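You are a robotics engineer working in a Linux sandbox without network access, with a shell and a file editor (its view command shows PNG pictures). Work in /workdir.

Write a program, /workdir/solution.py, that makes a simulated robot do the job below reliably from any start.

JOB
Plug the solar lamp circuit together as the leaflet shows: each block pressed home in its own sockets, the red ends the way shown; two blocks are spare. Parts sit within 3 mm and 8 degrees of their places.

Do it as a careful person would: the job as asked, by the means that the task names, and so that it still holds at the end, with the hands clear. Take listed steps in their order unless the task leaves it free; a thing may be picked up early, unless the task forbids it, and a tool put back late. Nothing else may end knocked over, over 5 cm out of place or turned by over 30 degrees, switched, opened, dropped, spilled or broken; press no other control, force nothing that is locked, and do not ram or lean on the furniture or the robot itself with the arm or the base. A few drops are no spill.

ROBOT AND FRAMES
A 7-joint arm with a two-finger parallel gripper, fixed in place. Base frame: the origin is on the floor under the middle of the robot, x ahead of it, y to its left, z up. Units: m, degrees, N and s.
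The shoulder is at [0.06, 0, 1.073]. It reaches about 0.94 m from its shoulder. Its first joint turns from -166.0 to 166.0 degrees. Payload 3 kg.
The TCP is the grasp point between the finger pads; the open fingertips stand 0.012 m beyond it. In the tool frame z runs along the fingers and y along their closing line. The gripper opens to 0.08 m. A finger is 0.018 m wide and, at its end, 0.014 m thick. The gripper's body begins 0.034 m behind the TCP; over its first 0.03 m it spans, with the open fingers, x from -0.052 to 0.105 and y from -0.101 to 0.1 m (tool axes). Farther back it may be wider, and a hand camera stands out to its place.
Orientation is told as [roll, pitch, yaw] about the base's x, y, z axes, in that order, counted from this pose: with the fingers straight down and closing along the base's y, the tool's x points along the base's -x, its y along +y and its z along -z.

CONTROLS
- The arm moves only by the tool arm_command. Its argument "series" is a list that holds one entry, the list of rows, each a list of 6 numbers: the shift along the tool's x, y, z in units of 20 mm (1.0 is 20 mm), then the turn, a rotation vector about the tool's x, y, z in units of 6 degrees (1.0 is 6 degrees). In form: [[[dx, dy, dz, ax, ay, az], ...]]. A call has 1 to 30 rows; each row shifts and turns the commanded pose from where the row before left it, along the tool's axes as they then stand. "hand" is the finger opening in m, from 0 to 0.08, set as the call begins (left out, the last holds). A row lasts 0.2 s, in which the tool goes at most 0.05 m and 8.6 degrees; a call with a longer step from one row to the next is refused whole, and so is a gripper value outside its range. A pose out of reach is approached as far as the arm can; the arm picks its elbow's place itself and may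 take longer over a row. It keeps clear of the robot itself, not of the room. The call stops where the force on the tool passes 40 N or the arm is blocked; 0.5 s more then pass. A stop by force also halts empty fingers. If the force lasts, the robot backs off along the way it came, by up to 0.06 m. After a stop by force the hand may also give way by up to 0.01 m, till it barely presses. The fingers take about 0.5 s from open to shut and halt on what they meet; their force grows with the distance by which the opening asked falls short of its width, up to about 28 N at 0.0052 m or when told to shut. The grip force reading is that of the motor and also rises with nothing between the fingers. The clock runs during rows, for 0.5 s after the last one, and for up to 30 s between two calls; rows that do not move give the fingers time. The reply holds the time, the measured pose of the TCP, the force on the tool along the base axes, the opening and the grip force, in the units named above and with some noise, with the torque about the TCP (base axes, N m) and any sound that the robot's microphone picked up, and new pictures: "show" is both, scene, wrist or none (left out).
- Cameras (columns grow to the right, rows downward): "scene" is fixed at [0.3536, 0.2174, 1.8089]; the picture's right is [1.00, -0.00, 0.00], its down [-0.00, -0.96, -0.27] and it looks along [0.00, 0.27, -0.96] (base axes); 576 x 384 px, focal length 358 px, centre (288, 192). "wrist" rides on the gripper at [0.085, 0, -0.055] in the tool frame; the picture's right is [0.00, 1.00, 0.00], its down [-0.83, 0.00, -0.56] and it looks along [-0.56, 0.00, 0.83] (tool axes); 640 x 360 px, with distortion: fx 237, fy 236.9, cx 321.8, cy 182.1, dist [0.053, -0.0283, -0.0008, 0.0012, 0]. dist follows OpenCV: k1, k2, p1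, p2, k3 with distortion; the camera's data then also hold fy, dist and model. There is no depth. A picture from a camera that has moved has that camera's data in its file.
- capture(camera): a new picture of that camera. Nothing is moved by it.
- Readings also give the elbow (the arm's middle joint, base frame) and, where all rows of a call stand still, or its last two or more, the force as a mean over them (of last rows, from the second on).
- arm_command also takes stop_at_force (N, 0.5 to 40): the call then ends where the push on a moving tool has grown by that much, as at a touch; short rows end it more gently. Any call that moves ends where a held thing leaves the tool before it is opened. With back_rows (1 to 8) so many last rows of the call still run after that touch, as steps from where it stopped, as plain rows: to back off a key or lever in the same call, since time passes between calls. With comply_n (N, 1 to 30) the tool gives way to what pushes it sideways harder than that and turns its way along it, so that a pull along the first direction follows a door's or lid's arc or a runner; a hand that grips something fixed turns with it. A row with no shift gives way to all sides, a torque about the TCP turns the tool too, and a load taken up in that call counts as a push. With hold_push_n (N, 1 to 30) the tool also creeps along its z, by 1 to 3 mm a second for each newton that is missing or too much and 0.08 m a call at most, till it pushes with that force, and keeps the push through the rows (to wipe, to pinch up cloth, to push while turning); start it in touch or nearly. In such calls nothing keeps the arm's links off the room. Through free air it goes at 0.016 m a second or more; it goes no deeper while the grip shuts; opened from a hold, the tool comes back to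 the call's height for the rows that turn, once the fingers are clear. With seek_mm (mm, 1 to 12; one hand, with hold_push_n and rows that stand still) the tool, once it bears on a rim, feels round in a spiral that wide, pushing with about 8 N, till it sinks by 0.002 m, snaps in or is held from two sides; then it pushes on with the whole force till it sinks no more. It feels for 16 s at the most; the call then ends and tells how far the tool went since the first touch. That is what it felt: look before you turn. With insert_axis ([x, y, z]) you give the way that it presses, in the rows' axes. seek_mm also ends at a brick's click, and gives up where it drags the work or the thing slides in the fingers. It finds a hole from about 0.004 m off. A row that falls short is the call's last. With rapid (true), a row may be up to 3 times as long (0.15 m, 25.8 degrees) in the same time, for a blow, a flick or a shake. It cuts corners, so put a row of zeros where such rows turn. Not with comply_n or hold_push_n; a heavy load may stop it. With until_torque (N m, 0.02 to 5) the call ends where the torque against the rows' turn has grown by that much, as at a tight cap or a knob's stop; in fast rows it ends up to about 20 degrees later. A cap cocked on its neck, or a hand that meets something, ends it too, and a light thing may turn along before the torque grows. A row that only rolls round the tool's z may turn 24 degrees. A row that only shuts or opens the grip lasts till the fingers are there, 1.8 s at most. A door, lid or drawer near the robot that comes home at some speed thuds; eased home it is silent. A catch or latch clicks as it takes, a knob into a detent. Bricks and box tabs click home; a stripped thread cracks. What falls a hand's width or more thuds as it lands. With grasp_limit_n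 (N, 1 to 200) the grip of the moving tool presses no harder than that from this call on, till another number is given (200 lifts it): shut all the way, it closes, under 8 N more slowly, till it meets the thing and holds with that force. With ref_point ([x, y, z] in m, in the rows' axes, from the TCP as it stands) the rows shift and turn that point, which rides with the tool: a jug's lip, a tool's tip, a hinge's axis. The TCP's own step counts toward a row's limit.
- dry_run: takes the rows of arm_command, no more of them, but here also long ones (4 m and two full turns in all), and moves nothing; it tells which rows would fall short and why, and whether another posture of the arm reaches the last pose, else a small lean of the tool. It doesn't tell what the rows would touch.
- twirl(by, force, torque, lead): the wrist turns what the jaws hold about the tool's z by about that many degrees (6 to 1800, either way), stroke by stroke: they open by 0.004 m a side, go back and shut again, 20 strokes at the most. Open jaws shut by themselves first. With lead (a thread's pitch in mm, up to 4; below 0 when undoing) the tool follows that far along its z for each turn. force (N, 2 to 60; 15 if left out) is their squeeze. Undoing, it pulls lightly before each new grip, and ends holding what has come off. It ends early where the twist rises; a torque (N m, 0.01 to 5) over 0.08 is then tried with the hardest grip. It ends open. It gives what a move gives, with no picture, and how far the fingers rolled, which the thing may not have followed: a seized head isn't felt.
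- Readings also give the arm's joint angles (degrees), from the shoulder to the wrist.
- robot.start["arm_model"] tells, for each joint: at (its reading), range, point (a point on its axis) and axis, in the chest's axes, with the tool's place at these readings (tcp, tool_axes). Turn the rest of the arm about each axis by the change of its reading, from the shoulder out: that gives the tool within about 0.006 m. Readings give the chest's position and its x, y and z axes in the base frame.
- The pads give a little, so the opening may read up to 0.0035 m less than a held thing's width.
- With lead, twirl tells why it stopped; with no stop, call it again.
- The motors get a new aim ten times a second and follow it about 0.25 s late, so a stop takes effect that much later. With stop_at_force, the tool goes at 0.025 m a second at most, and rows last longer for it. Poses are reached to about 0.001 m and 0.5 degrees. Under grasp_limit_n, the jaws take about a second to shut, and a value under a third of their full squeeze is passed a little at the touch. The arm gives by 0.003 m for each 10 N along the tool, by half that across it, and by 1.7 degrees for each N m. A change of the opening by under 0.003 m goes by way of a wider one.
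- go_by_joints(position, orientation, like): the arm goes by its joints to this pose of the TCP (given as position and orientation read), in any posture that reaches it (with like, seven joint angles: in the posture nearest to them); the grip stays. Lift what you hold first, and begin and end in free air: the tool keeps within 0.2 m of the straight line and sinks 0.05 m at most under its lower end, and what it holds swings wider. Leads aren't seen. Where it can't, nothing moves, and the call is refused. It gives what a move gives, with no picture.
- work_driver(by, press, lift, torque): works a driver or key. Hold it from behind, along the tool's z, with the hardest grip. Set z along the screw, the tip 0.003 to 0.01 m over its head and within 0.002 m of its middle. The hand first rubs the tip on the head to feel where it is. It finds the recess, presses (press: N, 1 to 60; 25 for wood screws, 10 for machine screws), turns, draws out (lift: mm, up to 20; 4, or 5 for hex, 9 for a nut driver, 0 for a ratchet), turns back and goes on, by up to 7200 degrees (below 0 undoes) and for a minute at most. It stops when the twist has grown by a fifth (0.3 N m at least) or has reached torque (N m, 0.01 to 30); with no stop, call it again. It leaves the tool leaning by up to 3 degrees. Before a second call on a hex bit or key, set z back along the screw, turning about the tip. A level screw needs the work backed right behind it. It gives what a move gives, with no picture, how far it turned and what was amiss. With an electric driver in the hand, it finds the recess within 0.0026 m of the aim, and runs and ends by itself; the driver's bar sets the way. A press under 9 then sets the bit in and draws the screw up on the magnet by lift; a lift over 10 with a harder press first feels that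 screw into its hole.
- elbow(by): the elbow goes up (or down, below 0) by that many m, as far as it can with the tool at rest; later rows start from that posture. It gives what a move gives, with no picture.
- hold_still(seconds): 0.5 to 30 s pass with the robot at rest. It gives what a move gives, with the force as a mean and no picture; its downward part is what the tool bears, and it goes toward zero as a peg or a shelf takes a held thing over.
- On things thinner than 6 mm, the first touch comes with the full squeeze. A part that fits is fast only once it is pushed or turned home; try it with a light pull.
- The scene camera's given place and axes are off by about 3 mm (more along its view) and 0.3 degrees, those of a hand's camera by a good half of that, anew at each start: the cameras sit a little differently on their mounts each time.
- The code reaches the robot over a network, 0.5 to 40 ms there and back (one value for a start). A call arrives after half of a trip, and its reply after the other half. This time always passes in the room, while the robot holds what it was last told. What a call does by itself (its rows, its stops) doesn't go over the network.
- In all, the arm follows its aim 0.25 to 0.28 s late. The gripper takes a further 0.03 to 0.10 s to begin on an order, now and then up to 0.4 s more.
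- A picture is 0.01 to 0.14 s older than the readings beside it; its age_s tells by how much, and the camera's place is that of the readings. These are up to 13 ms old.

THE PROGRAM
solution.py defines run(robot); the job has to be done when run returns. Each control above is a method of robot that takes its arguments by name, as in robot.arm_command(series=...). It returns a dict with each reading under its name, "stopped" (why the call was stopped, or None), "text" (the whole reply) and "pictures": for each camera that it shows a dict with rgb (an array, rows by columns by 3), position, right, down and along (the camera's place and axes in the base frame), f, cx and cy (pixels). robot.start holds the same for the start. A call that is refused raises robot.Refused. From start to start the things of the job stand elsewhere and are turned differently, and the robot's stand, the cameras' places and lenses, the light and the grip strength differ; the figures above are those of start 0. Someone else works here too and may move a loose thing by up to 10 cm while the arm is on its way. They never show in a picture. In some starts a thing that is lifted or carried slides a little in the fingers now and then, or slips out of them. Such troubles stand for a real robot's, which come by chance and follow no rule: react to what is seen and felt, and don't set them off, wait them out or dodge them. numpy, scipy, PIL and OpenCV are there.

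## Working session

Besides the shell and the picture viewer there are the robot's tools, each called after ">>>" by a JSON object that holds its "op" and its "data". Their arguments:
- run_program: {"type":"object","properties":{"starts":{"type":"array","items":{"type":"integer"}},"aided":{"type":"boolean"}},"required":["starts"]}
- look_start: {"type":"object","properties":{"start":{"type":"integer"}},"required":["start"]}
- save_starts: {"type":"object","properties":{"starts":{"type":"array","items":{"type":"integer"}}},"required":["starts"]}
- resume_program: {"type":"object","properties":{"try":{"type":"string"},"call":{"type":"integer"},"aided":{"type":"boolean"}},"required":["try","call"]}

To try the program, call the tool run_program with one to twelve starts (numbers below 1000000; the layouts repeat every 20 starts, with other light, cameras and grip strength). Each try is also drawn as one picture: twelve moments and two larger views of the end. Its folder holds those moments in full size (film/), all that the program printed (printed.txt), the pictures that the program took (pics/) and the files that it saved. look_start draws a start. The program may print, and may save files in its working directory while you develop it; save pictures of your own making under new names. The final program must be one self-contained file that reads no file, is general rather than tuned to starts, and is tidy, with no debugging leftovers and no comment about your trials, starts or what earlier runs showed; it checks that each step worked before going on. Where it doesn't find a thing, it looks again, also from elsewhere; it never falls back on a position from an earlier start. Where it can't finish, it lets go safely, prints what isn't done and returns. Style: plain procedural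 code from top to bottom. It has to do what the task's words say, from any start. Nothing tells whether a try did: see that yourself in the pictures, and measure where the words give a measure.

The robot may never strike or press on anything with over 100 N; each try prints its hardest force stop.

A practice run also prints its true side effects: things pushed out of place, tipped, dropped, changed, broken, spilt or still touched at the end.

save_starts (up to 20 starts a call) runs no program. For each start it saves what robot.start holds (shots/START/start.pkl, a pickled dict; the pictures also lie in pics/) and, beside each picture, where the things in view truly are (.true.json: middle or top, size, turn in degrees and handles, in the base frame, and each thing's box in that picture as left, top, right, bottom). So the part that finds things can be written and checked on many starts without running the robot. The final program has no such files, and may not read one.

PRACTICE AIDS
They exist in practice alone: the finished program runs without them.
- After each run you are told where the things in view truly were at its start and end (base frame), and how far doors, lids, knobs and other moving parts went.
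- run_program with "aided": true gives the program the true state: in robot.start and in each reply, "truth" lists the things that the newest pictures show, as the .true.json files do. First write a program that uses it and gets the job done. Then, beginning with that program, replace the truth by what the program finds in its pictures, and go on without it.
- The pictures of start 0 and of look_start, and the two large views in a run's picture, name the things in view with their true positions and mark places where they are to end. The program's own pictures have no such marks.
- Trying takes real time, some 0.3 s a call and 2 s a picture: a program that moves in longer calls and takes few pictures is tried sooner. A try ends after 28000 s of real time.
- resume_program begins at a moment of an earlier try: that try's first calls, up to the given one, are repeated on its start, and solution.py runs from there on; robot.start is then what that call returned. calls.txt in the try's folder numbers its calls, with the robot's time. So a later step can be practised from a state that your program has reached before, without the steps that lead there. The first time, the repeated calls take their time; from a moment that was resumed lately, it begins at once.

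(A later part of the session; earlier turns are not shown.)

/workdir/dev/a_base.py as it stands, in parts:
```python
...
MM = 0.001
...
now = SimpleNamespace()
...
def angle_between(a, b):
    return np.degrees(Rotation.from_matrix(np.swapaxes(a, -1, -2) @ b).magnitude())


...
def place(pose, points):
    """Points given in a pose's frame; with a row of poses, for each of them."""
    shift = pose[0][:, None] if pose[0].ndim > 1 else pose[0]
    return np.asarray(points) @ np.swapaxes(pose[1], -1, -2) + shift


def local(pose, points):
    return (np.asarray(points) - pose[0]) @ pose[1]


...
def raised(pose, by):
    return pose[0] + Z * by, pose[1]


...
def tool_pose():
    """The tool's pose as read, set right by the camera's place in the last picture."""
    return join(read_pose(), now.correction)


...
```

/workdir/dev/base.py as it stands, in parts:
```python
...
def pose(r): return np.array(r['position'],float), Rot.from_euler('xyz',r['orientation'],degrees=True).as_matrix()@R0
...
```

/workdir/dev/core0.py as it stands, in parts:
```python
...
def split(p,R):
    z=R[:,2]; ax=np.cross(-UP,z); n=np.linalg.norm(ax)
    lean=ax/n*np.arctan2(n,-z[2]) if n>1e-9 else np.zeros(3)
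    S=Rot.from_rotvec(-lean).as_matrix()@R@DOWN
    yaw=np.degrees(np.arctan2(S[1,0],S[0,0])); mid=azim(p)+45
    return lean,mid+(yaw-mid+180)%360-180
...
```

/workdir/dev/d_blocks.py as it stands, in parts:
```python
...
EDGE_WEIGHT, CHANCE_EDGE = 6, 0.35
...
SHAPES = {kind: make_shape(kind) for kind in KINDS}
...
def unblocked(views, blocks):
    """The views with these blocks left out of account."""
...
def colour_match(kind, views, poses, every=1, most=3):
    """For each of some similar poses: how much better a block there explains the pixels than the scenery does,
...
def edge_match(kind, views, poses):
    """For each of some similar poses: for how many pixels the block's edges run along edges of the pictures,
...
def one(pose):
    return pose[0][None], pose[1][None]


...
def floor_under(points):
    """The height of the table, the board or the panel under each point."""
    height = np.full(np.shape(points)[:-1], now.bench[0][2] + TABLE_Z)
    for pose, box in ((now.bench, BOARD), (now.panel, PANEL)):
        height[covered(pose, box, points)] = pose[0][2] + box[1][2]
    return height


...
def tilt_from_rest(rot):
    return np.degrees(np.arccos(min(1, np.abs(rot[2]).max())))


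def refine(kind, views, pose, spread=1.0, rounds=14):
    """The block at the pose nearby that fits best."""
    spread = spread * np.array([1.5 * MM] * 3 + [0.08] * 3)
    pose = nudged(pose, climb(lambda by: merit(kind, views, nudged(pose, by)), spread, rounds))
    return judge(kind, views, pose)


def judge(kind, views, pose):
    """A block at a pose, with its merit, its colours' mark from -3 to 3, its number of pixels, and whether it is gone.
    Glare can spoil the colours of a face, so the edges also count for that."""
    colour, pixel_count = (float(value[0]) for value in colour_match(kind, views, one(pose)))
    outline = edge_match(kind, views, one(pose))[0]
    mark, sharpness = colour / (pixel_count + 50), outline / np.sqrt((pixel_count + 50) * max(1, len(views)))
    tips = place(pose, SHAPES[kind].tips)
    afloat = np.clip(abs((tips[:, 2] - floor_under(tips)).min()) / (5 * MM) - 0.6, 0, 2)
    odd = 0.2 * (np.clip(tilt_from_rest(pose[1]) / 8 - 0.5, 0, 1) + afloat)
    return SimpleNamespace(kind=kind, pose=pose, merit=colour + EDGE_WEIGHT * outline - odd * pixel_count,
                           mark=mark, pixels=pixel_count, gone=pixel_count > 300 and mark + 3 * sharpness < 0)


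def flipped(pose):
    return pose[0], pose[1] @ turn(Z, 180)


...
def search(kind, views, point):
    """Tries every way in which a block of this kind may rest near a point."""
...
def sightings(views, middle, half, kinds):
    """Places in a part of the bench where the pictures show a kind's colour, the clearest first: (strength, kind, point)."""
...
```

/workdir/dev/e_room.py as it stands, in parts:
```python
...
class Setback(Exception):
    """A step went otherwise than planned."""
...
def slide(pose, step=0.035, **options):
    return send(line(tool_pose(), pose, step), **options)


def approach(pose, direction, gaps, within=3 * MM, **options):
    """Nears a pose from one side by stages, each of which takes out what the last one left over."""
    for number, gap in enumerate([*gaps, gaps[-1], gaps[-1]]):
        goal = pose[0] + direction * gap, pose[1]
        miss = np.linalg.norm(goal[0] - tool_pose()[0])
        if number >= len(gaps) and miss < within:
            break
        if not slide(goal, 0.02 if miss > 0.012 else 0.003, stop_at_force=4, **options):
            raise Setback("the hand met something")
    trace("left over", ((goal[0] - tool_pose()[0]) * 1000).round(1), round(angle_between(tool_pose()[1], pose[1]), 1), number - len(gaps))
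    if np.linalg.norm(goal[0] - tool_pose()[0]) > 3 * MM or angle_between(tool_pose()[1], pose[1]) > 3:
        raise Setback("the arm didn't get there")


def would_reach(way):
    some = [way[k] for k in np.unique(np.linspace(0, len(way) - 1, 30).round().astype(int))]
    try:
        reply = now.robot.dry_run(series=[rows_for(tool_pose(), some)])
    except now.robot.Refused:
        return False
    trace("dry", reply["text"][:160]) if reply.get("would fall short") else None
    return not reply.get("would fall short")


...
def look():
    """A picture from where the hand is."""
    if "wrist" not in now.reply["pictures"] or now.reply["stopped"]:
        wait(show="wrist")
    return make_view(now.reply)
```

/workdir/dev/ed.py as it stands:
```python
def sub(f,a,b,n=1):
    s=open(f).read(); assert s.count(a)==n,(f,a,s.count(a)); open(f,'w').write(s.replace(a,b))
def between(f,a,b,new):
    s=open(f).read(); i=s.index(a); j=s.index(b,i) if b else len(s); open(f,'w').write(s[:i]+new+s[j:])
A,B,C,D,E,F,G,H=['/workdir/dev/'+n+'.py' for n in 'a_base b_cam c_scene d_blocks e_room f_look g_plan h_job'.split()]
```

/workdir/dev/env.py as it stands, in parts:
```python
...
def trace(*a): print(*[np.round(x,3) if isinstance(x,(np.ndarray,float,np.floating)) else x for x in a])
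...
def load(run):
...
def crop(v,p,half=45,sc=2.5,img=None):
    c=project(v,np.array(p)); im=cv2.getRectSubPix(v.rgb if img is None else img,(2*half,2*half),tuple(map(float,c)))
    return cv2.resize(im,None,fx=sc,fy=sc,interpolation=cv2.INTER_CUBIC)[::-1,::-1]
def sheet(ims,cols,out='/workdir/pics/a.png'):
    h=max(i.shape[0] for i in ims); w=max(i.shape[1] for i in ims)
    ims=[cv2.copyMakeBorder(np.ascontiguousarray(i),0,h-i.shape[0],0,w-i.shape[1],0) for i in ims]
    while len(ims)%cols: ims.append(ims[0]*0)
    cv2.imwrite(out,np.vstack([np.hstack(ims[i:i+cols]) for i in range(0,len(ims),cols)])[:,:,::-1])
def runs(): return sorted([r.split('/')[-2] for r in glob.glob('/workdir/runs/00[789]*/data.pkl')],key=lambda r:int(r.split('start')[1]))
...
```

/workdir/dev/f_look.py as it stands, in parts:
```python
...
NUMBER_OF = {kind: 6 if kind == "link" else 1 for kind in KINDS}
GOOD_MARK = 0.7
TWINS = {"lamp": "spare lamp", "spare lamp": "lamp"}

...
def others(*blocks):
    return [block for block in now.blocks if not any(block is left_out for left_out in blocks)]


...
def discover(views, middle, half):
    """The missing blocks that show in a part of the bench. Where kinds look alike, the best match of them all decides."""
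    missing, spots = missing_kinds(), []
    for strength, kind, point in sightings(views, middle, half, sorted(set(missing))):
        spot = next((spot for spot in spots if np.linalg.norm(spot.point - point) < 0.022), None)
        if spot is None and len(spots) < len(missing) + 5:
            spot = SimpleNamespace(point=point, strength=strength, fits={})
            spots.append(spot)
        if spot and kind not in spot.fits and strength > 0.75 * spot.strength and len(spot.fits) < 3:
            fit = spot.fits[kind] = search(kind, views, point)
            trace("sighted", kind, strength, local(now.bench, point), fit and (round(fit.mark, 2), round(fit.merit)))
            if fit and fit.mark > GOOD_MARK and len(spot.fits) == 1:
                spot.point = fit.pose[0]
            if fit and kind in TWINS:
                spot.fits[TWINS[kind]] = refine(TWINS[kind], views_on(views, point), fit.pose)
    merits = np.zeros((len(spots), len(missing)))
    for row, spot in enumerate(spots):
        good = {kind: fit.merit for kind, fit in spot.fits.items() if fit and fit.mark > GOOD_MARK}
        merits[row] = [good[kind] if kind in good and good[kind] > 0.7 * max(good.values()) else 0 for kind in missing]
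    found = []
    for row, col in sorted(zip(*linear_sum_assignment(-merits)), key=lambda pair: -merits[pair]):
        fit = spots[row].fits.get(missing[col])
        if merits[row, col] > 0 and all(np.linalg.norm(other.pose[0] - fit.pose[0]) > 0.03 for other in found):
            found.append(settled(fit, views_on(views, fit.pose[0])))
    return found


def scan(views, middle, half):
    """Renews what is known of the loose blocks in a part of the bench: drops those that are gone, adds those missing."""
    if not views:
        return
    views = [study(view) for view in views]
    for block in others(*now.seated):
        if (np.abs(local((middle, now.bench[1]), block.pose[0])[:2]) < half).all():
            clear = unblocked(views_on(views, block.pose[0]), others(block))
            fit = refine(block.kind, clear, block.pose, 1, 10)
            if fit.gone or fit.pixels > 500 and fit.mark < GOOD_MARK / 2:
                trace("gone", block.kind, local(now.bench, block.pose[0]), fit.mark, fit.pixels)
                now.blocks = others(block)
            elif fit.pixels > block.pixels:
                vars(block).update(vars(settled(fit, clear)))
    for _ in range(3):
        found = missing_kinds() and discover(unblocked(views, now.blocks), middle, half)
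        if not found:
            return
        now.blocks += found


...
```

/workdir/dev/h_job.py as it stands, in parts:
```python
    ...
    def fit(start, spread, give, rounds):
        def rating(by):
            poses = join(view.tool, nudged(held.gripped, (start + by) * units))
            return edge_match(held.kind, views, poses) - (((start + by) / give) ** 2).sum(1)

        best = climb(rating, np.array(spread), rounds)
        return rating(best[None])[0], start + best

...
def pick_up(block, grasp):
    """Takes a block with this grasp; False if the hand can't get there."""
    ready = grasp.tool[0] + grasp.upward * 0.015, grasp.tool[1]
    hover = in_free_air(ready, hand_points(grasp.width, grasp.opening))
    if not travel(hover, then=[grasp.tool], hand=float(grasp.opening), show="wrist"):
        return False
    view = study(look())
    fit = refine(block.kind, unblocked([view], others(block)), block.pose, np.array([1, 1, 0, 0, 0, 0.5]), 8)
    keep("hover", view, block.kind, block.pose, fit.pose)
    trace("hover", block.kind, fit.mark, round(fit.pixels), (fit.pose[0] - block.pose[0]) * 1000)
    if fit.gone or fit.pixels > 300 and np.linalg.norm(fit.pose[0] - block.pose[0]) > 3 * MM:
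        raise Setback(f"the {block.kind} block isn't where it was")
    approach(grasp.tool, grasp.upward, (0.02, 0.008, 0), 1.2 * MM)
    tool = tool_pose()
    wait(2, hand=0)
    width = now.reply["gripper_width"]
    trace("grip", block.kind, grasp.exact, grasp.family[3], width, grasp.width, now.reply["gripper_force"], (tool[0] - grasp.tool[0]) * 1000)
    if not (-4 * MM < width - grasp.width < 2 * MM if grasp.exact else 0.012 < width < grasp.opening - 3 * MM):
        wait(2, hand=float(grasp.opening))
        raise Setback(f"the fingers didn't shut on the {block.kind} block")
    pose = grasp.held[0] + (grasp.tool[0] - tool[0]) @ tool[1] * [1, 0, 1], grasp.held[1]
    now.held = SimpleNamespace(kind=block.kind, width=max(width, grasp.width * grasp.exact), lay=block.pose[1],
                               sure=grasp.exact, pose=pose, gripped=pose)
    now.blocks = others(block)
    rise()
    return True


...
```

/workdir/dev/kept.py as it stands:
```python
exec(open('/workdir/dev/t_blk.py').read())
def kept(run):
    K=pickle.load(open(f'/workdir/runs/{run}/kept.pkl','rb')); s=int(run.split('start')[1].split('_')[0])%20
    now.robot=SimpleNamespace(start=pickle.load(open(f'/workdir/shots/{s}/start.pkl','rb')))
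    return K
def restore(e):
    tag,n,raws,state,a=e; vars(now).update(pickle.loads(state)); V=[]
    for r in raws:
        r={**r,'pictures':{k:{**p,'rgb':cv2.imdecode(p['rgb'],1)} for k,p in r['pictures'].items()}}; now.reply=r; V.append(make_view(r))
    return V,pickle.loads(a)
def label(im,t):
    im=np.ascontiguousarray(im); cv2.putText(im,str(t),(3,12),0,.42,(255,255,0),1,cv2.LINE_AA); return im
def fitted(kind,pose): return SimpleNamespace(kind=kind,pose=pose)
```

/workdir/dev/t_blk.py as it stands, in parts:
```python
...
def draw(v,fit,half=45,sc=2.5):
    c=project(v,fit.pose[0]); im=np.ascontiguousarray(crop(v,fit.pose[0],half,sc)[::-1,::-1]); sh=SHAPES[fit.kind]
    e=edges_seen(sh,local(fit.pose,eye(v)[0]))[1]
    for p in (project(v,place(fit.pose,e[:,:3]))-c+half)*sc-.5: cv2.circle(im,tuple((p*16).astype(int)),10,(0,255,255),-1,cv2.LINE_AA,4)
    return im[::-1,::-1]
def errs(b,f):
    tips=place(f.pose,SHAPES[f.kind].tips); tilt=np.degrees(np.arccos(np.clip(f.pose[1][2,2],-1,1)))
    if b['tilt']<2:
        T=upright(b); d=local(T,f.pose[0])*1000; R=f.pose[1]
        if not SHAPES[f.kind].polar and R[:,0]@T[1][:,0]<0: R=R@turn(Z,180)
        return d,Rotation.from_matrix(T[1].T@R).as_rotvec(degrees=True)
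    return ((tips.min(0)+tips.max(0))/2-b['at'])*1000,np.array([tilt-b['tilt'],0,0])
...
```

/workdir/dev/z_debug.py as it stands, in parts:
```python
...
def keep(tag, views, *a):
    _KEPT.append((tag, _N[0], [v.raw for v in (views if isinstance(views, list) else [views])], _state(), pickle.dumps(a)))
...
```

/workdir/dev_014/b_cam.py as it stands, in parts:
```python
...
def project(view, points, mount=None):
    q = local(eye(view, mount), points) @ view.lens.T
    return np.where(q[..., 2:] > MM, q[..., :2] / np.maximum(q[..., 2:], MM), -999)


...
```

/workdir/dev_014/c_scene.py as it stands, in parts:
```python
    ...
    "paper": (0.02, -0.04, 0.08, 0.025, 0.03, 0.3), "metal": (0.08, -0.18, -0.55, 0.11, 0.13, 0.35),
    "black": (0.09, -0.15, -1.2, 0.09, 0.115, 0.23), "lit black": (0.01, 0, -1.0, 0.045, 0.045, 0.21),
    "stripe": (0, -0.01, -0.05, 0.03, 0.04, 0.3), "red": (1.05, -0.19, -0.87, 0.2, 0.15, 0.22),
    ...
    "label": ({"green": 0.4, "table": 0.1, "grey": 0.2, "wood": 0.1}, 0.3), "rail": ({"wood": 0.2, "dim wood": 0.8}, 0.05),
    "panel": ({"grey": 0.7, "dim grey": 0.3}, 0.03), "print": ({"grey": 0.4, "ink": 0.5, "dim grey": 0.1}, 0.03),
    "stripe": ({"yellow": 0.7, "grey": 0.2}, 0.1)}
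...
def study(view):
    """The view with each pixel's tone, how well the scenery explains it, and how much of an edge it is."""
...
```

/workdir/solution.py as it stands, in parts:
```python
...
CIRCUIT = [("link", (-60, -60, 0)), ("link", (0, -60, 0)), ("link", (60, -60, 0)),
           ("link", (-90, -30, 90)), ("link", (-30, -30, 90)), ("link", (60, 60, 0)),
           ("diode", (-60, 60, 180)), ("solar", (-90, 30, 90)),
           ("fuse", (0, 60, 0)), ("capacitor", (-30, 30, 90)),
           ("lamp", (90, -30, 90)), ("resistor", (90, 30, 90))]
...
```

View /workdir/runs/020_start26/film.png

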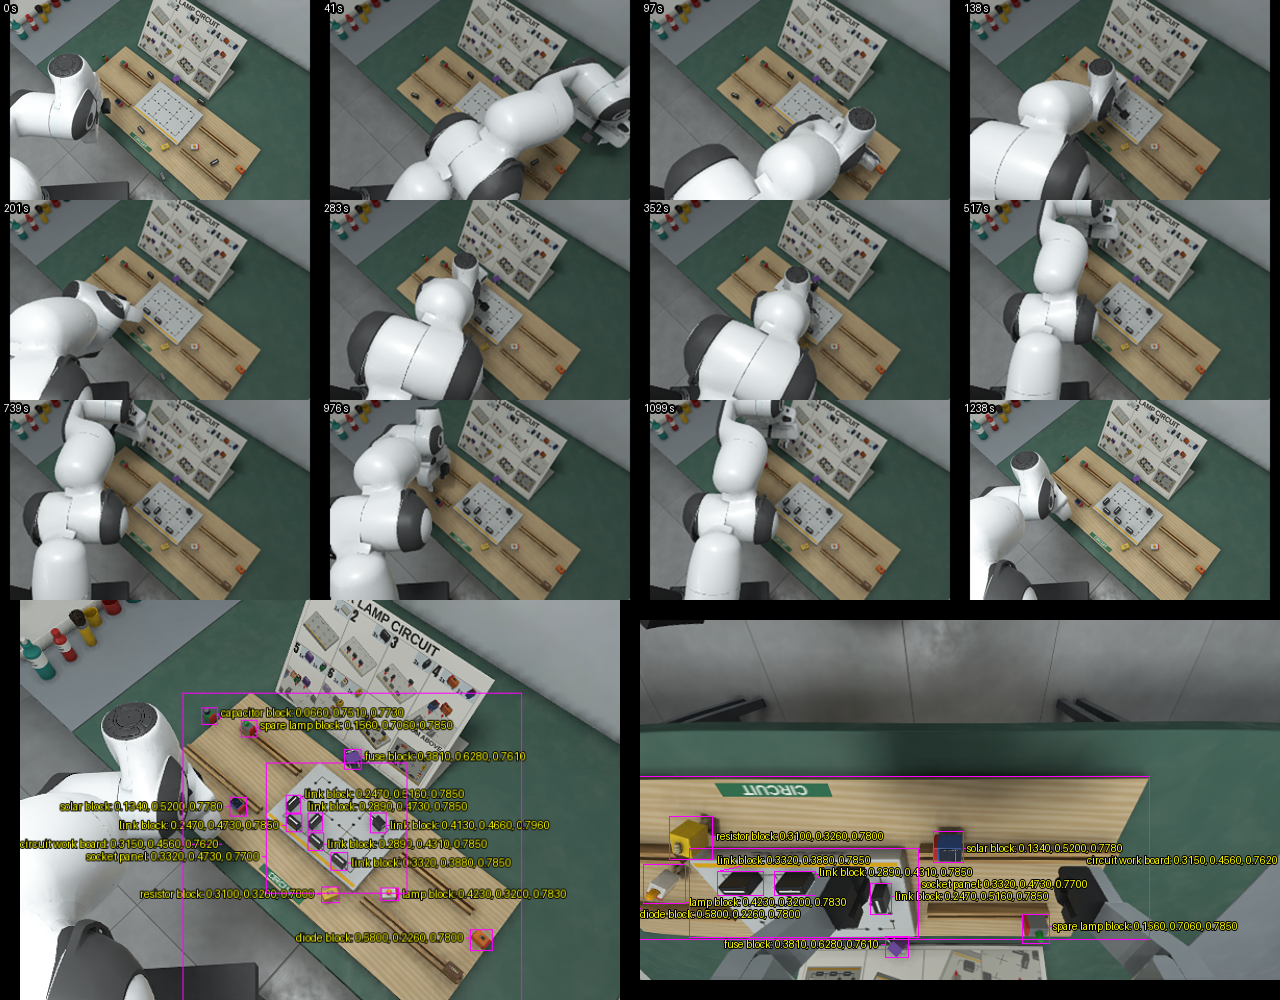

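```bash
cd /workdir; grep -v "\] panel" runs/020_start26/log.txt | awk -F'[][ ]' '$2>=205 && $2<=260' | cut -c1-140 | head -50; cat > dev/t_ins.py <<'E'
exec(open('/workdir/dev/kept.py').read())
run=sys.argv[1]; K=kept(run); ims=[]
for e in K:
    if e[0]=='inspect' and str(e[1]) in sys.argv[2:]:
        V,a=restore(e); kind,point=a; S=[study(v) for v in V]
        b=min(now.blocks,key=lambda b:np.linalg.norm(b.pose[0]-point))
        u=unblocked(S,others(b))
        f=refine(kind,u,b.pose); print('prior',f.mark,f.merit,f.pixels,local(now.bench,f.pose[0]),f.pose[1][2])
        print([(round(s,2),k,local(now.bench,p).round(3)) for s,k,p in sightings(u,point,(.13,.13),[kind])[:6]])
        g=search(kind,u,point); print('search',g and (g.mark,g.merit,g.pixels,local(now.bench,g.pose[0]),g.pose[1][2]))
        ims+=[draw(v,f,50,2) for v in V]+[draw(v,g or f,50,2) for v in V]
        for v in S: c=project(v,f.pose[0]); print(np.round(v.tone[int(c[1]),int(c[0])],2))
sheet(ims,6)
E
python3 dev/t_ins.py 020_start26 210
```

```text
[210 428s] sighted link 1.9 [0.069 0.05  0.026] (0.33, 3012)
[210 428s] sighted link 0.706 [-0.059  0.138 -0.014] None
[210 428s] SETBACK the link block isn't where it was
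[229 458s] leaflet [-0.121  0.165 -0.031] 0.817
[229 458s] sighted fuse 2.7 [-0.076  0.144 -0.014] (2.67, 4661)
[229 458s] sighted lamp 2.4 [ 0.172 -0.048 -0.005] (2.26, 7580)
[229 458s] sighted diode 2.3 [ 0.348  0.    -0.005] (2.41, 7625)
[229 458s] sighted capacitor 2.3 [-0.388  0.008 -0.014] (2.52, 8976)
[229 458s] sighted resistor 2.3 [ 0.084 -0.124 -0.005] (2.48, 5759)
[229 458s] sighted solar 2.2 [-0.18  -0.108  0.004] (2.56, 9144)
[229 458s] sighted spare lamp 2.2 [-0.388  0.008 -0.014] None
[229 458s] sighted spare lamp 2.2 [-0.296  0.04   0.004] (2.11, 5983)
[229 458s] sighted spare resistor 2.1 [ 0.348 -0.08  -0.005] (1.95, 5708)
[229 458s] sighted capacitor 2.1 [-0.18  -0.108  0.004] None
[229 458s] sighted link 1.7 [-0.292  0.044 -0.005] (0.11, -173)
[229 458s] sighted spare lamp 1.5 [0.068 0.048 0.026] None
[229 458s] sighted lamp 1.1 [-0.176  0.164 -0.005] None
[229 458s] sighted lamp 1.1 [-0.208  0.164 -0.005] None
[229 458s] sighted lamp 0.656 [-0.248  0.164 -0.005] None
[229 458s] sighted lamp 0.602 [ 0.092  0.224 -0.005] None
[229 458s] sighted link 1.1 [0.068 0.048 0.026] (0.3, 2239)
[229 458s] sighted link 0.67 [-0.376  0.016 -0.023] None
[229 458s] SETBACK no link block is to be seen
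[249 498s] leaflet [-0.121  0.164 -0.031] 0.894
[249 498s] sighted fuse 2.7 [-0.076  0.144 -0.014] (2.45, 7059)
[249 498s] sighted solar 2.5 [-0.18  -0.108  0.004] (2.74, 9757)
[249 498s] sighted resistor 2.4 [ 0.088 -0.12  -0.005] (2.32, 8837)
[249 498s] sighted capacitor 2.4 [-0.18  -0.108  0.004] (-0.14, 389)
[249 498s] sighted spare lamp 2.2 [-0.296  0.044 -0.005] (2.41, 4228)
[249 498s] sighted solar 2.2 [-0.084  0.14  -0.023] (0.91, 2221)
[249 498s] sighted diode 2.1 [0.344 0.    0.004] (2.21, 8767)
[249 498s] sighted lamp 2.0 [ 0.168 -0.052  0.004] (2.09, 10346)
[249 498s] sighted spare resistor 2.0 [ 0.34  -0.08  -0.005] (1.75, 6922)
[249 498s] sighted capacitor 1.9 [-0.392  0.008 -0.005] (2.47, 6184)
[249 498s] sighted spare lamp 1.2 [0.068 0.048 0.026] None
[249 498s] sighted spare lamp 0.99 [-0.34   0.236 -0.023] None
[249 498s] sighted spare resistor 0.899 [-0.332  0.248 -0.023] None
[249 498s] sighted lamp 0.802 [-0.344  0.248 -0.014] (0.53, 121)
[249 498s] sighted lamp 0.796 [-0.184  0.164 -0.005] None
[249 498s] sighted link 0.787 [-0.32   0.128 -0.023] None
[249 498s] sighted lamp 0.721 [-0.244  0.164 -0.005] None
[249 498s] sighted lamp 0.688 [-0.332  0.204 -0.023] None
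[249 498s] sighted diode 0.621 [-0.336  0.124 -0.014] None
[249 498s] sighted link 0.965 [-0.084  0.128 -0.023] None
[249 498s] sighted link 0.787 [-0.32   0.128 -0.023] None
[249 498s] sighted link 0.745 [0.068 0.048 0.008] (0.32, 1671)
[249 498s] sighted link 0.632 [-0.376  0.016 -0.023] (1.39, 314)
[249 498s] sighted link 0.58 [-0.172 -0.1   -0.014] (0.65, 99)
[256 529s] SETBACK the link block isn't where it was
prior 0.32604331549247 3006.931491251825 5388.47662690204 [0.06887743 0.05005991 0.01417229] [0.99965117 0.02249614 0.01383725]
[(np.float64(1.93), 'link', array([0.069, 0.05 , 0.026])), (np.float64(0.71), 'link', array([-0.059,  0.138, -0.014]))]
search (0.32718093625625344, np.float64(3011.8749560068527), 5388.750604313967, array([0.06887984, 0.05006249, 0.01415286]), array([-0.99968014, -0.0224186 ,  0.01170612]))
[-0.    0.   -1.23  2.33]
[ 0.04 -0.03 -0.8   1.59]
[-0.06  0.01 -1.3  -2.54]
```

View /workdir/pics/a.png

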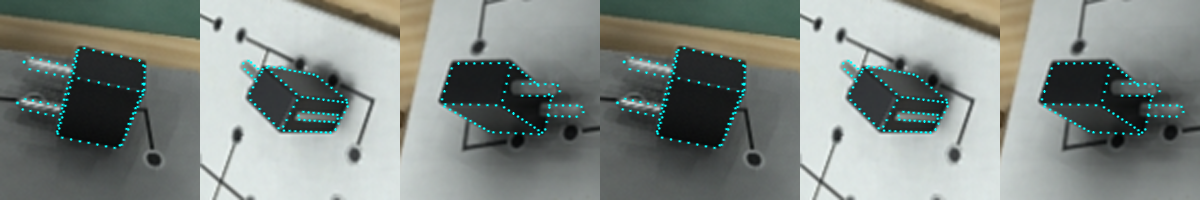

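```bash
cd /workdir; grep -v "sighted\|\] panel" runs/020_start32/log.txt | awk -F'[][ ]' '$2>=150 && $2<=345' | sed 's/  */ /g' | cut -c1-150; cat dev/t_plan.py
```

```text
[150 297s] snapped None
[151 298s] load 0.15 [0.86, 0.06, 0.14]
[154 303s] seated link 1.6 1905 0
[160 317s] inspected link 2.1 [ 0.135 -0.052 -0.015] [-0. 1. -0.] -147.4
[163 329s] hover link 2.8 2309 [ 0.363 -0.365 0. ]
[166 334s] stopped stopped in row 2: the force on the tool changed by as much as was asked; the commanded pose now lies on the row's line, as far alon
[166 334s] SETBACK the hand met something
[175 348s] inspected link 2.6 [ 0.136 -0.052 -0.015] [-0. 1. -0.] -148.4
[178 360s] hover link 2.0 1906 [-0.159 -0.348 0. ]
[181 366s] stopped stopped in row 5: the force on the tool changed by as much as was asked; the commanded pose now lies on the row's line, as far alon
[181 366s] SETBACK the hand met something
[189 381s] inspected link 2.4 [ 0.135 -0.052 -0.015] [-0. 1. 0.] -148.1
[193 398s] hover link 1.6 2034 [ 0.203 -0.822 0. ]
[196 403s] stopped stopped in row 2: the force on the tool changed by as much as was asked; the commanded pose now lies on the row's line, as far alon
[196 403s] SETBACK the hand met something
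[205 420s] inspected link 2.3 [ 0.136 -0.052 -0.015] [0. 1. 0.] -148.4
[208 435s] hover link 1.9 2014 [-0.553 -0.648 0. ]
[211 440s] stopped stopped in row 5: the force on the tool changed by as much as was asked; the commanded pose now lies on the row's line, as far alon
[211 440s] SETBACK the hand met something
[221 457s] inspected link 0.722 [ 0.33 0.2 -0.02] [ 0. -0. -1.] -75.4
[223 465s] hover link 1.8 3015 [-0.122 -0.049 0. ]
[226 471s] left over [0.5 0.9 0.2] 0.3 0
[227 473s] grip link True -25 0.03 0.03 27.1 [-0.473 -0.915 -0.215]
[229 475s] held link 106 [ 0.6 -0.3 0.7] far 32 [ 1.9 -1.1 1.9]
[229 475s] deliver link False [ 0.21 -0.14 -0.011] [ 0. 0. -1.] 26.1
[234 490s] stopped stopped in row 14: the force on the tool changed by as much as was asked; the commanded pose now lies on the row's line, as far alo
[234 490s] short link [ 0.5 -0. -0.3] True : the force on the tool changed b
[235 492s] load 2.3 [0.32, 0.13, 2.0]
[246 508s] inspected link 2.4 [ 0.208 -0.139 -0.012] [-0.007 -0.011 -1. ] -142.7
[250 523s] hover link 2.4 1941 [0.002 0.168 0. ]
[253 529s] left over [ 0.2 -0.6 -0.3] 0.5 0
[254 530s] grip link True -35 0.013 0.014 27.4 [-0.157 0.552 0.324]
[256 533s] held link 70 [-0.2 -0.4 0.5] far 6 [ 0.5 -1.3 -0.9]
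[256 533s] deliver link False [-0.24 -0.14 -0.007] [-1. 0. 0.] 54.3
[262 551s] stopped stopped in row 15: the force on the tool changed by as much as was asked; the commanded pose now lies on the row's line, as far alo
[262 551s] short link [ 0.3 0.6 -0.7] True : the force on the tool changed b
[263 553s] load 0.51 [-0.31, 0.24, 0.33]
[273 571s] inspected link 2.1 [ 0.136 -0.052 -0.015] [ 0. 1. -0.] -147.8
[275 582s] hover link 2.8 2721 [ 0.301 -0.17 0. ]
[278 588s] stopped stopped in row 5: the force on the tool changed by as much as was asked; the commanded pose now lies on the row's line, as far alon
[278 588s] SETBACK the hand met something
[288 602s] inspected link 2.1 [ 0.136 -0.052 -0.015] [0. 1. 0.] -147.0
[291 612s] hover link 1.1 2029 [ 1. -0.2 0. ]
[295 618s] left over [ 0.5 -0.4 0. ] 0.4 1
[296 620s] grip link False -5 0.03 0.031 27.5 [-0.538 0.381 -0.002]
[298 623s] deliver link False [ 0.21 -0.03 -0.015] [0. 1. 0.] 5.0
[301 629s] stopped stopped in row 13: the held thing left the tool; the commanded pose is now the measured one [0.0, -0.4, -0.4]
[301 629s] SETBACK the arm was stopped on its way
[318 660s] inspected link 2.7 [ 0.201 -0.023 -0.015] [ 0. 1. -0.] -78.9
[321 665s] hover link 2.5 2852 [-0.899 -0.176 0. ]
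[324 671s] left over [-0.2 0.3 0.3] 0.6 0
[325 673s] grip link True -30 0.029 0.03 27.2 [ 0.218 -0.254 -0.294]
[327 675s] held link 143 [ 0.2 -0.3 0. ] far 19 [ 2.1 -1.8 -0.1]
[327 675s] deliver link False [ 0.176 -0.08 0.009] [0. 0. 1.] 60.0
[330 681s] held link 145 [ 0.3 0.6 -1.5] far 14 [-0. 0.7 -2.8]
[332 685s] left over [ 1.1 -0.7 1. ] 0.4 0
[332 685s] sockets 0 0
[332 685s] held link 139 [ 0.3 0.5 -1.8] far 16 [ 0.1 0.5 -3.9]
[334 688s] left over [-0.3 -0.3 0.1] 0.3 0
[335 691s] short link [ 0.5 -0.6 1.1] True None
[335 691s] short link [ 0.5 -0.6 1.1] True None
[336 693s] load 0.15 [-0.11, 0.03, 0.05]
exec(open('/workdir/dev/t_blk.py').read())
def job(r):
    global trace
    V,B=load(r); out=[]; trace=quiet
    vars(now).update(seated=[],held=None,leaflet_doubt=0,random=np.random.default_rng(0))
    t=time.time(); S=[v for v in V if v.tag in('high','cal','survey')]
    scan(S,now.bench[0],(.56,.3)); t=time.time()-t
    for b in B:
        f=min([f for f in now.blocks if f.kind==b['kind']],key=lambda f:np.linalg.norm(f.pose[0]-b['at']),default=None)
        if f is None: out.append(f"MISS {b['kind']}"); continue
        d,a=errs(b,f)
        if np.abs(d).max()>4 or np.abs(a).max()>10: out.append(f"BAD {b['kind']} {b['tilt']} {d.round()} {a.round()} m{f.mark:.1f}")
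    print(r,f'{t:.0f}s n={len(now.blocks)} minmark {min(f.mark for f in now.blocks):.2f}',*out,flush=True)
    pickle.dump((now.blocks,now.panel,now.leaflet),open(f'/workdir/runs/{r}/world.pkl','wb'))
import multiprocessing as mp
mp.Pool(2).map(job,[r for r in runs() if r.split('start')[1] in sys.argv[1].split(',') or sys.argv[1]=='all'],1)
```

```bash
cd /workdir; cat > dev/t_see.py <<'E'
exec(open('/workdir/dev/kept.py').read())
run=sys.argv[1]; K=kept(run); ims=[]
for e in K:
    if str(e[1]) in sys.argv[2:] and e[0] in('inspect','hover'):
        V,a=restore(e); p=a[1] if e[0]=='inspect' else a[1][0]
        ims+=[label(crop(v,p,75,2),f'{e[0]} {e[1]}') for v in V]
sheet(ims,4)
E
python3 dev/t_see.py 020_start32 160 163 178 193 208 275 291 175
```

```text
(no output)
```

View /workdir/pics/a.png

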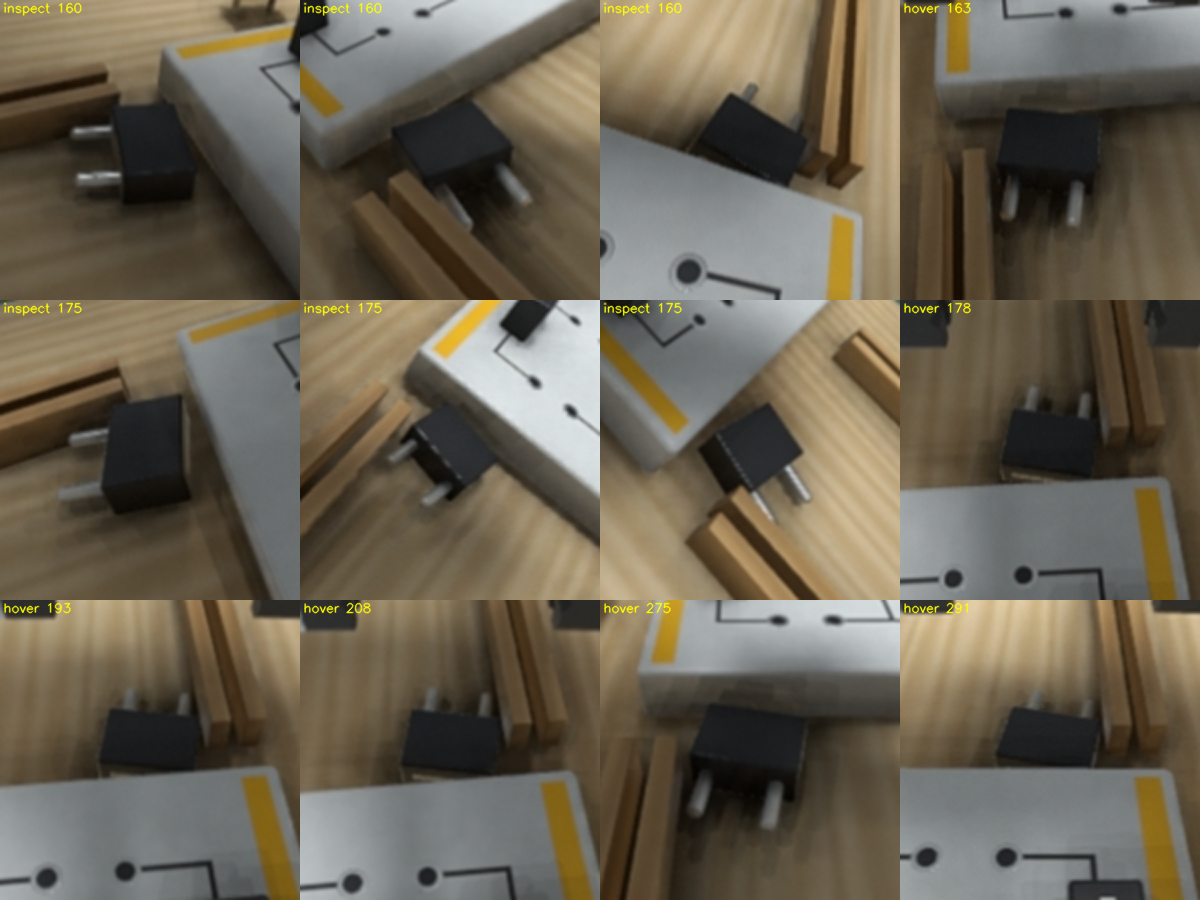

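```bash
cd /workdir; cat > /tmp/e3.py <<'E'
exec(open('/workdir/dev/ed.py').read())
sub(C,'"black": (0.09, -0.15, -1.2, 0.09, 0.115, 0.23)','"black": (0.07, -0.12, -1.2, 0.095, 0.125, 0.24)')
sub(C,'({"grey": 0.4, "ink": 0.5, "dim grey": 0.1}, 0.03)','({"grey": 0.55, "ink": 0.3, "dim grey": 0.15}, 0.03)')
sub(D,"mark=mark, pixels=pixel_count, gone","mark=mark, sharpness=sharpness, pixels=pixel_count, gone")
sub(F,"fit and (round(fit.mark, 2), round(fit.merit)))","fit and (round(fit.mark, 2), round(fit.merit), round(fit.sharpness, 2)))")
E
python3 /tmp/e3.py; cat > dev/t_ev.py <<'E'
exec(open('/workdir/dev/t_blk.py').read())
def job(r):
    global trace,search
    V,B=load(r); out=[]; trace=quiet
    vars(now).update(seated=[],held=None,leaflet_doubt=0,random=np.random.default_rng(0))
    rec=[]; s0=SEARCH
    def search(kind,views,point):
        f=s0(kind,views,point)
        if f:
            b=min(B,key=lambda b:np.linalg.norm(b['at']-f.pose[0])); d=np.linalg.norm(b['at']-f.pose[0])
            rec.append((r,kind,'true' if d<0.02 and b['kind']==kind else 'other' if d<0.025 else 'none',f.mark,f.sharpness,f.pixels,f.merit))
        return f
    t=time.time(); S=[v for v in V if v.tag in('high','cal','survey')]
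    scan(S,now.bench[0],(.56,.3)); t=time.time()-t
    for b in B:
        f=min([f for f in now.blocks if f.kind==b['kind']],key=lambda f:np.linalg.norm(f.pose[0]-b['at']),default=None)
        if f is None: out.append(f"MISS {b['kind']}"); continue
        d,a=errs(b,f)
        if np.abs(d).max()>4 or np.abs(a).max()>10: out.append(f"BAD {b['kind']} {b['tilt']} {d.round()} {a.round()} m{f.mark:.1f} s{f.sharpness:.1f}")
    print(r,f'{t:.0f}s n={len(now.blocks)} minmark {min(f.mark for f in now.blocks):.2f}',*out,flush=True)
    pickle.dump((now.blocks,now.panel,now.leaflet),open(f'/workdir/runs/{r}/world.pkl','wb'))
    return rec
SEARCH=search
import multiprocessing as mp
R=[x for o in mp.Pool(2).map(job,[r for r in runs() if r.split('start')[1] in sys.argv[1].split(',') or sys.argv[1]=='all'],1) for x in o]
pickle.dump(R,open('/workdir/dev/ev.pkl','wb'))
for t in ('true','other','none'):
    A=np.array([x[3:] for x in R if x[2]==t]); print(t,len(A))
    for k,n in enumerate(('mark','sharp','pix','merit')): print('  ',n,np.percentile(A[:,k],[0,2,10,50,90,98,100]).round(2))
print([(x[0][-2:],x[1],round(x[3],1),round(x[4],1),int(x[5])) for x in R if x[2]=='true' and (x[3]<1.2 or x[4]<0.5)])
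print([(x[0][-2:],x[1],round(x[3],1),round(x[4],1),int(x[5])) for x in R if x[2]=='none' and x[3]+3*x[4]>1])
E
time python3 dev/t_ev.py all
```

```text
008_start1 22s n=14 minmark 1.21
009_start0 28s n=14 minmark 1.88
008_start2 20s n=14 minmark 1.40
008_start3 22s n=14 minmark 1.42
008_start4 21s n=14 minmark 1.27 BAD lamp 0 [-0.  0.  1.] [176.  -1.  -3.] m1.4 s1.3
007_start5 22s n=14 minmark 1.54
007_start6 21s n=14 minmark 0.98
009_start7 23s n=14 minmark 1.63
009_start8 27s n=14 minmark 1.67
008_start9 23s n=14 minmark 0.91
009_start10 24s n=14 minmark 1.01
008_start11 31s n=14 minmark 1.64
009_start12 28s n=14 minmark 0.99
009_start13 30s n=14 minmark 1.71
009_start14 28s n=14 minmark 1.22
009_start15 26s n=14 minmark 0.40
009_start16 29s n=14 minmark 1.69
009_start17 28s n=14 minmark 1.04 BAD lamp 90 [-2. -2.  2.] [13.  0.  0.] m2.6 s0.8
009_start18 30s n=14 minmark 1.03 BAD link 0 [-2.  4. -3.] [17.  8.  3.] m1.0 s0.6
009_start19 24s n=14 minmark 0.62 BAD link 0 [ 0. -0.  7.] [-9. 24.  4.] m1.5 s0.7 BAD link 0 [-1.  4. -2.] [15.  7.  2.] m1.9 s1.1
true 279
   mark [0.77 1.08 1.58 2.18 2.61 2.77 2.86]
   sharp [0.33 0.7  0.98 1.44 2.06 2.28 2.44]
   pix [ 1254.17  1847.27  2303.1   3824.33  6909.6   9013.38 10209.26]
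   merit [ 1821.03  3479.81  4904.34  9099.66 16911.62 23690.02 30053.2 ]
other 51
   mark [-0.18  0.15  0.41  1.38  1.96  2.04  2.7 ]
   sharp [-0.7  -0.41 -0.36  0.11  1.08  1.48  1.6 ]
   pix [1357.21 1446.79 2086.66 3379.33 5653.07 7545.44 8285.12]
   merit [ -830.72  -494.06   495.79  3919.66  8910.21 11033.65 13179.62]
none 5
   mark [0.23 0.24 0.29 0.39 0.49 0.51 0.52]
   sharp [-0.52 -0.51 -0.48 -0.36 -0.19 -0.17 -0.17]
   pix [1277.16 1315.31 1467.93 1805.82 2172.67 2268.41 2292.34]
   merit [-584.55 -575.5  -539.3  -273.89   21.87  173.46  211.35]
[('t6', 'link', 1.1, np.float64(2.0), 4977), ('t9', 'link', 1.1, np.float64(1.5), 3606), ('10', 'link', 1.1, np.float64(1.6), 2780), ('10', 'link', 1.0, np.float64(1.9), 5842), ('12', 'link', 0.9, np.float64(1.3), 3092), ('15', 'link', 0.8, np.float64(1.0), 2587), ('17', 'link', 1.2, np.float64(1.2), 3850), ('18', 'link', 1.0, np.float64(0.6), 1869), ('19', 'link', 2.0, np.float64(0.3), 4463), ('19', 'link', 1.0, np.float64(1.3), 1795)]
[]
real	4m35.143s
user	7m58.551s
sys	0m48.681s
```

```bash
cd /workdir; cat > /tmp/e4.py <<'E'
exec(open('/workdir/dev/ed.py').read())
between(D,'def judge(','def flipped(','''def judge(kind, views, pose):
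    """A block at a pose, with its merit, its number of pixels, and whether the pictures show it or show that it is gone.
    Glare or the panel's print can spoil what the colours tell, so the edges count for that too."""
    colour, pixel_count = (float(value[0]) for value in colour_match(kind, views, one(pose)))
    outline = edge_match(kind, views, one(pose))[0]
    evidence = colour / (pixel_count + 50) + 3 * outline / np.sqrt((pixel_count + 50) * max(1, len(views)))
    tips = place(pose, SHAPES[kind].tips)
    afloat = np.clip(abs((tips[:, 2] - floor_under(tips)).min()) / (5 * MM) - 0.6, 0, 2)
    odd = 0.2 * (np.clip(tilt_from_rest(pose[1]) / 8 - 0.5, 0, 1) + afloat)
    return SimpleNamespace(kind=kind, pose=pose, merit=colour + EDGE_WEIGHT * outline - odd * pixel_count, pixels=pixel_count,
                           mark=evidence,
                           shown=evidence > 1.5 and colour > -0.5 * pixel_count, gone=pixel_count > 300 and evidence < 0.5)


''')
sub(F,"GOOD_MARK = 0.7\n","")
sub(F,"fit and (round(fit.mark, 2), round(fit.merit), round(fit.sharpness, 2)))","fit and (round(fit.mark, 2), round(fit.merit)))")
sub(F,"if fit and fit.mark > GOOD_MARK and len","if fit and fit.shown and len")
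sub(F,"if fit and fit.mark > GOOD_MARK}","if fit and fit.shown}")
sub(F,"if fit.gone or fit.pixels > 500 and fit.mark < GOOD_MARK / 2:","if fit.gone:")
between(E,"def approach(","def would_reach(",'''def approach(pose, direction, gaps, within=3 * MM, **options):
    """Nears a pose from one side by stages, each of which takes out what the last one left over.
    A touch on the last few millimetres only ends the approach."""
    for number, gap in enumerate([*gaps, gaps[-1], gaps[-1]]):
        goal = pose[0] + direction * gap, pose[1]
        miss = np.linalg.norm(goal[0] - tool_pose()[0])
        if number >= len(gaps) and miss < within:
            break
        if not slide(goal, 0.02 if miss > 0.012 else 0.003, stop_at_force=4, **options):
            trace("met", ((tool_pose()[0] - pose[0]) @ pose[1] * 1000).round(1), np.array(now.reply["contact_force"]) @ pose[1], np.array(now.reply["moment"]) @ pose[1])
            keep("met", look(), pose)
            if np.linalg.norm(pose[0] - tool_pose()[0]) > 3 * MM:
                raise Setback("the hand met something")
            slide(raised(tool_pose(), MM))
            return
    trace("left over", ((goal[0] - tool_pose()[0]) * 1000).round(1), round(angle_between(tool_pose()[1], pose[1]), 1), number - len(gaps))
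    if np.linalg.norm(goal[0] - tool_pose()[0]) > 3 * MM or angle_between(tool_pose()[1], pose[1]) > 3:
        raise Setback("the arm didn't get there")


''')
sub(H,'''    view = study(look())
    fit = refine''','''    view = study(look())
    trace("grasp", grasp.exact, np.array(grasp.family), grasp.opening, grasp.held[0] * 1000, grasp.cost)
    fit = refine''')
E
python3 /tmp/e4.py; cat dev/build.py
```

```text
import glob,sys,re
src=''.join(open(f).read() for f in sorted(glob.glob('/workdir/dev/[a-h]_*.py')))
if 'final' in sys.argv: src=''.join(l for l in src.splitlines(True) if not re.match(r'\s*(trace|keep)\(',l))
else: src+=open('/workdir/dev/z_debug.py').read()
compile(src,'s','exec'); open('/workdir/solution.py','w').write(src); print(len(src.splitlines()),'lines')
```

```bash
cd /workdir; cat > dev/y_wedge.py <<'E'

_loose = loose
def loose(kind):
    return [b for b in _loose(kind) if np.linalg.norm(local(now.bench, b.pose[0])[:2] - [0.135, -0.052]) < 0.03]
_deliver = deliver
def deliver(slot):
    _deliver(slot); CIRCUIT.clear()
def check_seated(b): pass
MOST_ROUNDS = 8
E
python3 dev/build.py; cat dev/y_wedge.py >> solution.py
```

```text
1740 lines
```

>>> {"op": "run_program", "data": {"starts": [12,32,52]}}

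```text
start 12: the program ran to its end; ended at 441 s after 175 calls; force stops 0; side effects: none; picture: runs/021_start12/film.png
truly, at the start (base frame, m): solar block middle [0.132, 0.771, 0.778], turned -134.0 degrees; diode block middle [0.235, 0.502, 0.78], turned -50.0 degrees; capacitor block middle [0.034, 0.782, 0.759], turned -117.0 degrees; fuse block middle [0.704, 0.349, 0.78], turned -159.0 degrees; resistor block middle [0.349, 0.425, 0.78], turned -55.0 degrees; lamp block middle [0.609, 0.493, 0.783], turned 57.0 degrees; link block middle [0.289, 0.641, 0.777], turned -126.0 degrees; link block middle [0.466, 0.407, 0.766], turned 32.0 degrees; link block middle [0.161, 0.74, 0.777], turned 162.0 degrees; link block middle [0.629, 0.313, 0.777], turned 135.0 degrees; link block middle [0.209, 0.547, 0.777], turned -35.0 degrees; link block middle [0.778, 0.453, 0.768], turned -74.0 degrees; spare resistor block middle [0.59, 0.245, 0.782], turned -45.0 degrees; circuit work board middle [0.385, 0.527, 0.762], turned -45.0 degrees; socket panel middle [0.403, 0.544, 0.77], turned -45.0 degrees
truly, at the end (base frame, m): solar block middle [0.132, 0.771, 0.778], turned -134.0 degrees; diode block middle [0.235, 0.502, 0.78], turned -50.0 degrees; capacitor block middle [0.034, 0.782, 0.759], turned -117.0 degrees; fuse block middle [0.704, 0.349, 0.78], turned -159.0 degrees; resistor block middle [0.349, 0.425, 0.78], turned -55.0 degrees; lamp block middle [0.609, 0.493, 0.783], turned 57.0 degrees; link block middle [0.289, 0.641, 0.777], turned -126.0 degrees; link block middle [0.531, 0.401, 0.766], turned 31.0 degrees; link block middle [0.161, 0.74, 0.777], turned 162.0 degrees; link block middle [0.629, 0.313, 0.777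], turned 135.0 degrees; link block middle [0.209, 0.547, 0.777], turned -35.0 degrees; link block middle [0.778, 0.453, 0.768], turned -74.0 degrees; circuit work board middle [0.385, 0.527, 0.762], turned -45.0 degrees; socket panel middle [0.403, 0.544, 0.77], turned -45.0 degrees; spare lamp block middle [0.227, 0.777, 0.785], turned -45.0 degrees
Setback: the link block isn't where it was
Setback: no link block is to be seen
Setback: no link block is to be seen
Setback: no link block is to be seen
Setback: no link block is to be seen
Setback: no link block is to be seen
Setback: no link block is to be seen
Setback: no link block is to be seen
Not done: the link block at (-60, -60) mm on the panel.
Not done: the link block at (0, -60) mm on the panel.
Not done: the link block at (60, -60) mm on the panel.
Not done: the link block at (-90, -30) mm on the panel.
Not done: the link block at (-30, -30) mm on the panel.
Not done: the link block at (60, 60) mm on the panel.
Not done: the diode block at (-60, 60) mm on the panel.
Not done: the solar block at (-90, 30) mm on the panel.
Not done: the fuse block at (0, 60) mm on the panel.
Not done: the capacitor block at (-30, 30) mm on the panel.
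Not done: the lamp block at (90, -30) mm on the panel.
Not done: the resistor block at (90, 30) mm on the panel.

start 32: the program ran to its end; ended at 138 s after 60 calls; force stops 0; side effects: none; picture: runs/021_start32/film.png
truly, at the start (base frame, m): solar block middle [0.132, 0.771, 0.778], turned -134.0 degrees; diode block middle [0.235, 0.502, 0.78], turned -50.0 degrees; capacitor block middle [0.034, 0.782, 0.759], turned -117.0 degrees; fuse block middle [0.704, 0.349, 0.78], turned -159.0 degrees; resistor block middle [0.349, 0.425, 0.78], turned -55.0 degrees; lamp block middle [0.609, 0.493, 0.783], turned 57.0 degrees; link block middle [0.289, 0.641, 0.777], turned -126.0 degrees; link block middle [0.466, 0.407, 0.766], turned 32.0 degrees; link block middle [0.161, 0.74, 0.777], turned 162.0 degrees; link block middle [0.629, 0.313, 0.777], turned 135.0 degrees; link block middle [0.209, 0.547, 0.777], turned -35.0 degrees; link block middle [0.778, 0.453, 0.768], turned -74.0 degrees; spare resistor block middle [0.59, 0.245, 0.782], turned -45.0 degrees
truly, at the end (base frame, m): solar block middle [0.132, 0.771, 0.778], turned -134.0 degrees; diode block middle [0.235, 0.502, 0.78], turned -50.0 degrees; capacitor block middle [0.034, 0.782, 0.759], turned -117.0 degrees; fuse block middle [0.704, 0.349, 0.78], turned -159.0 degrees; resistor block middle [0.349, 0.425, 0.78], turned -55.0 degrees; lamp block middle [0.609, 0.493, 0.783], turned 57.0 degrees; link block middle [0.289, 0.641, 0.777], turned -126.0 degrees; link block middle [0.353, 0.539, 0.788], turned 51.0 degrees; link block middle [0.161, 0.74, 0.777], turned 163.0 degrees; link block middle [0.629, 0.313, 0.777], turned 135.0 degrees; link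 block middle [0.209, 0.547, 0.777], turned -35.0 degrees; link block middle [0.778, 0.453, 0.768], turned -74.0 degrees; circuit work board middle [0.385, 0.527, 0.762], turned -45.0 degrees; socket panel middle [0.403, 0.544, 0.77], turned -45.0 degrees; spare resistor block middle [0.59, 0.245, 0.782], turned -45.0 degrees; spare lamp block middle [0.227, 0.777, 0.785], turned -45.0 degrees
All twelve blocks are plugged in.

start 52: the program ran to its end; ended at 308 s after 147 calls; force stops 0; side effects: none; picture: runs/021_start52/film.png
truly, at the start (base frame, m): solar block middle [0.132, 0.771, 0.778], turned -134.0 degrees; diode block middle [0.235, 0.502, 0.78], turned -50.0 degrees; capacitor block middle [0.034, 0.782, 0.759], turned -117.0 degrees; fuse block middle [0.704, 0.349, 0.78], turned -159.0 degrees; resistor block middle [0.349, 0.425, 0.78], turned -55.0 degrees; lamp block middle [0.609, 0.493, 0.783], turned 57.0 degrees; link block middle [0.289, 0.641, 0.777], turned -126.0 degrees; link block middle [0.466, 0.407, 0.766], turned 32.0 degrees; link block middle [0.161, 0.74, 0.777], turned 162.0 degrees; link block middle [0.629, 0.313, 0.777], turned 135.0 degrees; link block middle [0.209, 0.547, 0.777], turned -35.0 degrees; link block middle [0.778, 0.453, 0.768], turned -74.0 degrees; spare lamp block middle [0.227, 0.777, 0.785], turned -45.0 degrees; socket panel middle [0.403, 0.544, 0.77], turned -45.0 degrees; circuit work board middle [0.385, 0.527, 0.762], turned -45.0 degrees
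truly, at the end (base frame, m): solar block middle [0.132, 0.771, 0.778], turned -134.0 degrees; diode block middle [0.235, 0.502, 0.78], turned -50.0 degrees; capacitor block middle [0.034, 0.782, 0.759], turned -117.0 degrees; fuse block middle [0.704, 0.349, 0.78], turned -159.0 degrees; resistor block middle [0.349, 0.425, 0.78], turned -55.0 degrees; lamp block middle [0.609, 0.493, 0.783], turned 57.0 degrees; link block middle [0.289, 0.641, 0.777], turned -126.0 degrees; link block middle [0.36, 0.531, 0.788], turned 40.0 degrees; link block middle [0.161, 0.74, 0.777], turned 162.0 degrees; link block middle [0.629, 0.313, 0.777], turned 135.0 degrees; link block middle [0.209, 0.547, 0.777], turned -35.0 degrees; link block middle [0.778, 0.453, 0.768], turned -74.0 degrees; circuit work board middle [0.385, 0.527, 0.762], turned -45.0 degrees; socket panel middle [0.402, 0.544, 0.77], turned -45.0 degrees; spare resistor block middle [0.59, 0.245, 0.782], turned -45.0 degrees; spare lamp block middle [0.227, 0.777, 0.785], turned -45.0 degrees
Setback: the hand met something
Setback: the lamp block isn't where it was
Setback: the hand met something
Setback: the hand met something
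Setback: the hand met something
Setback: the hand met something
All twelve blocks are plugged in.
```

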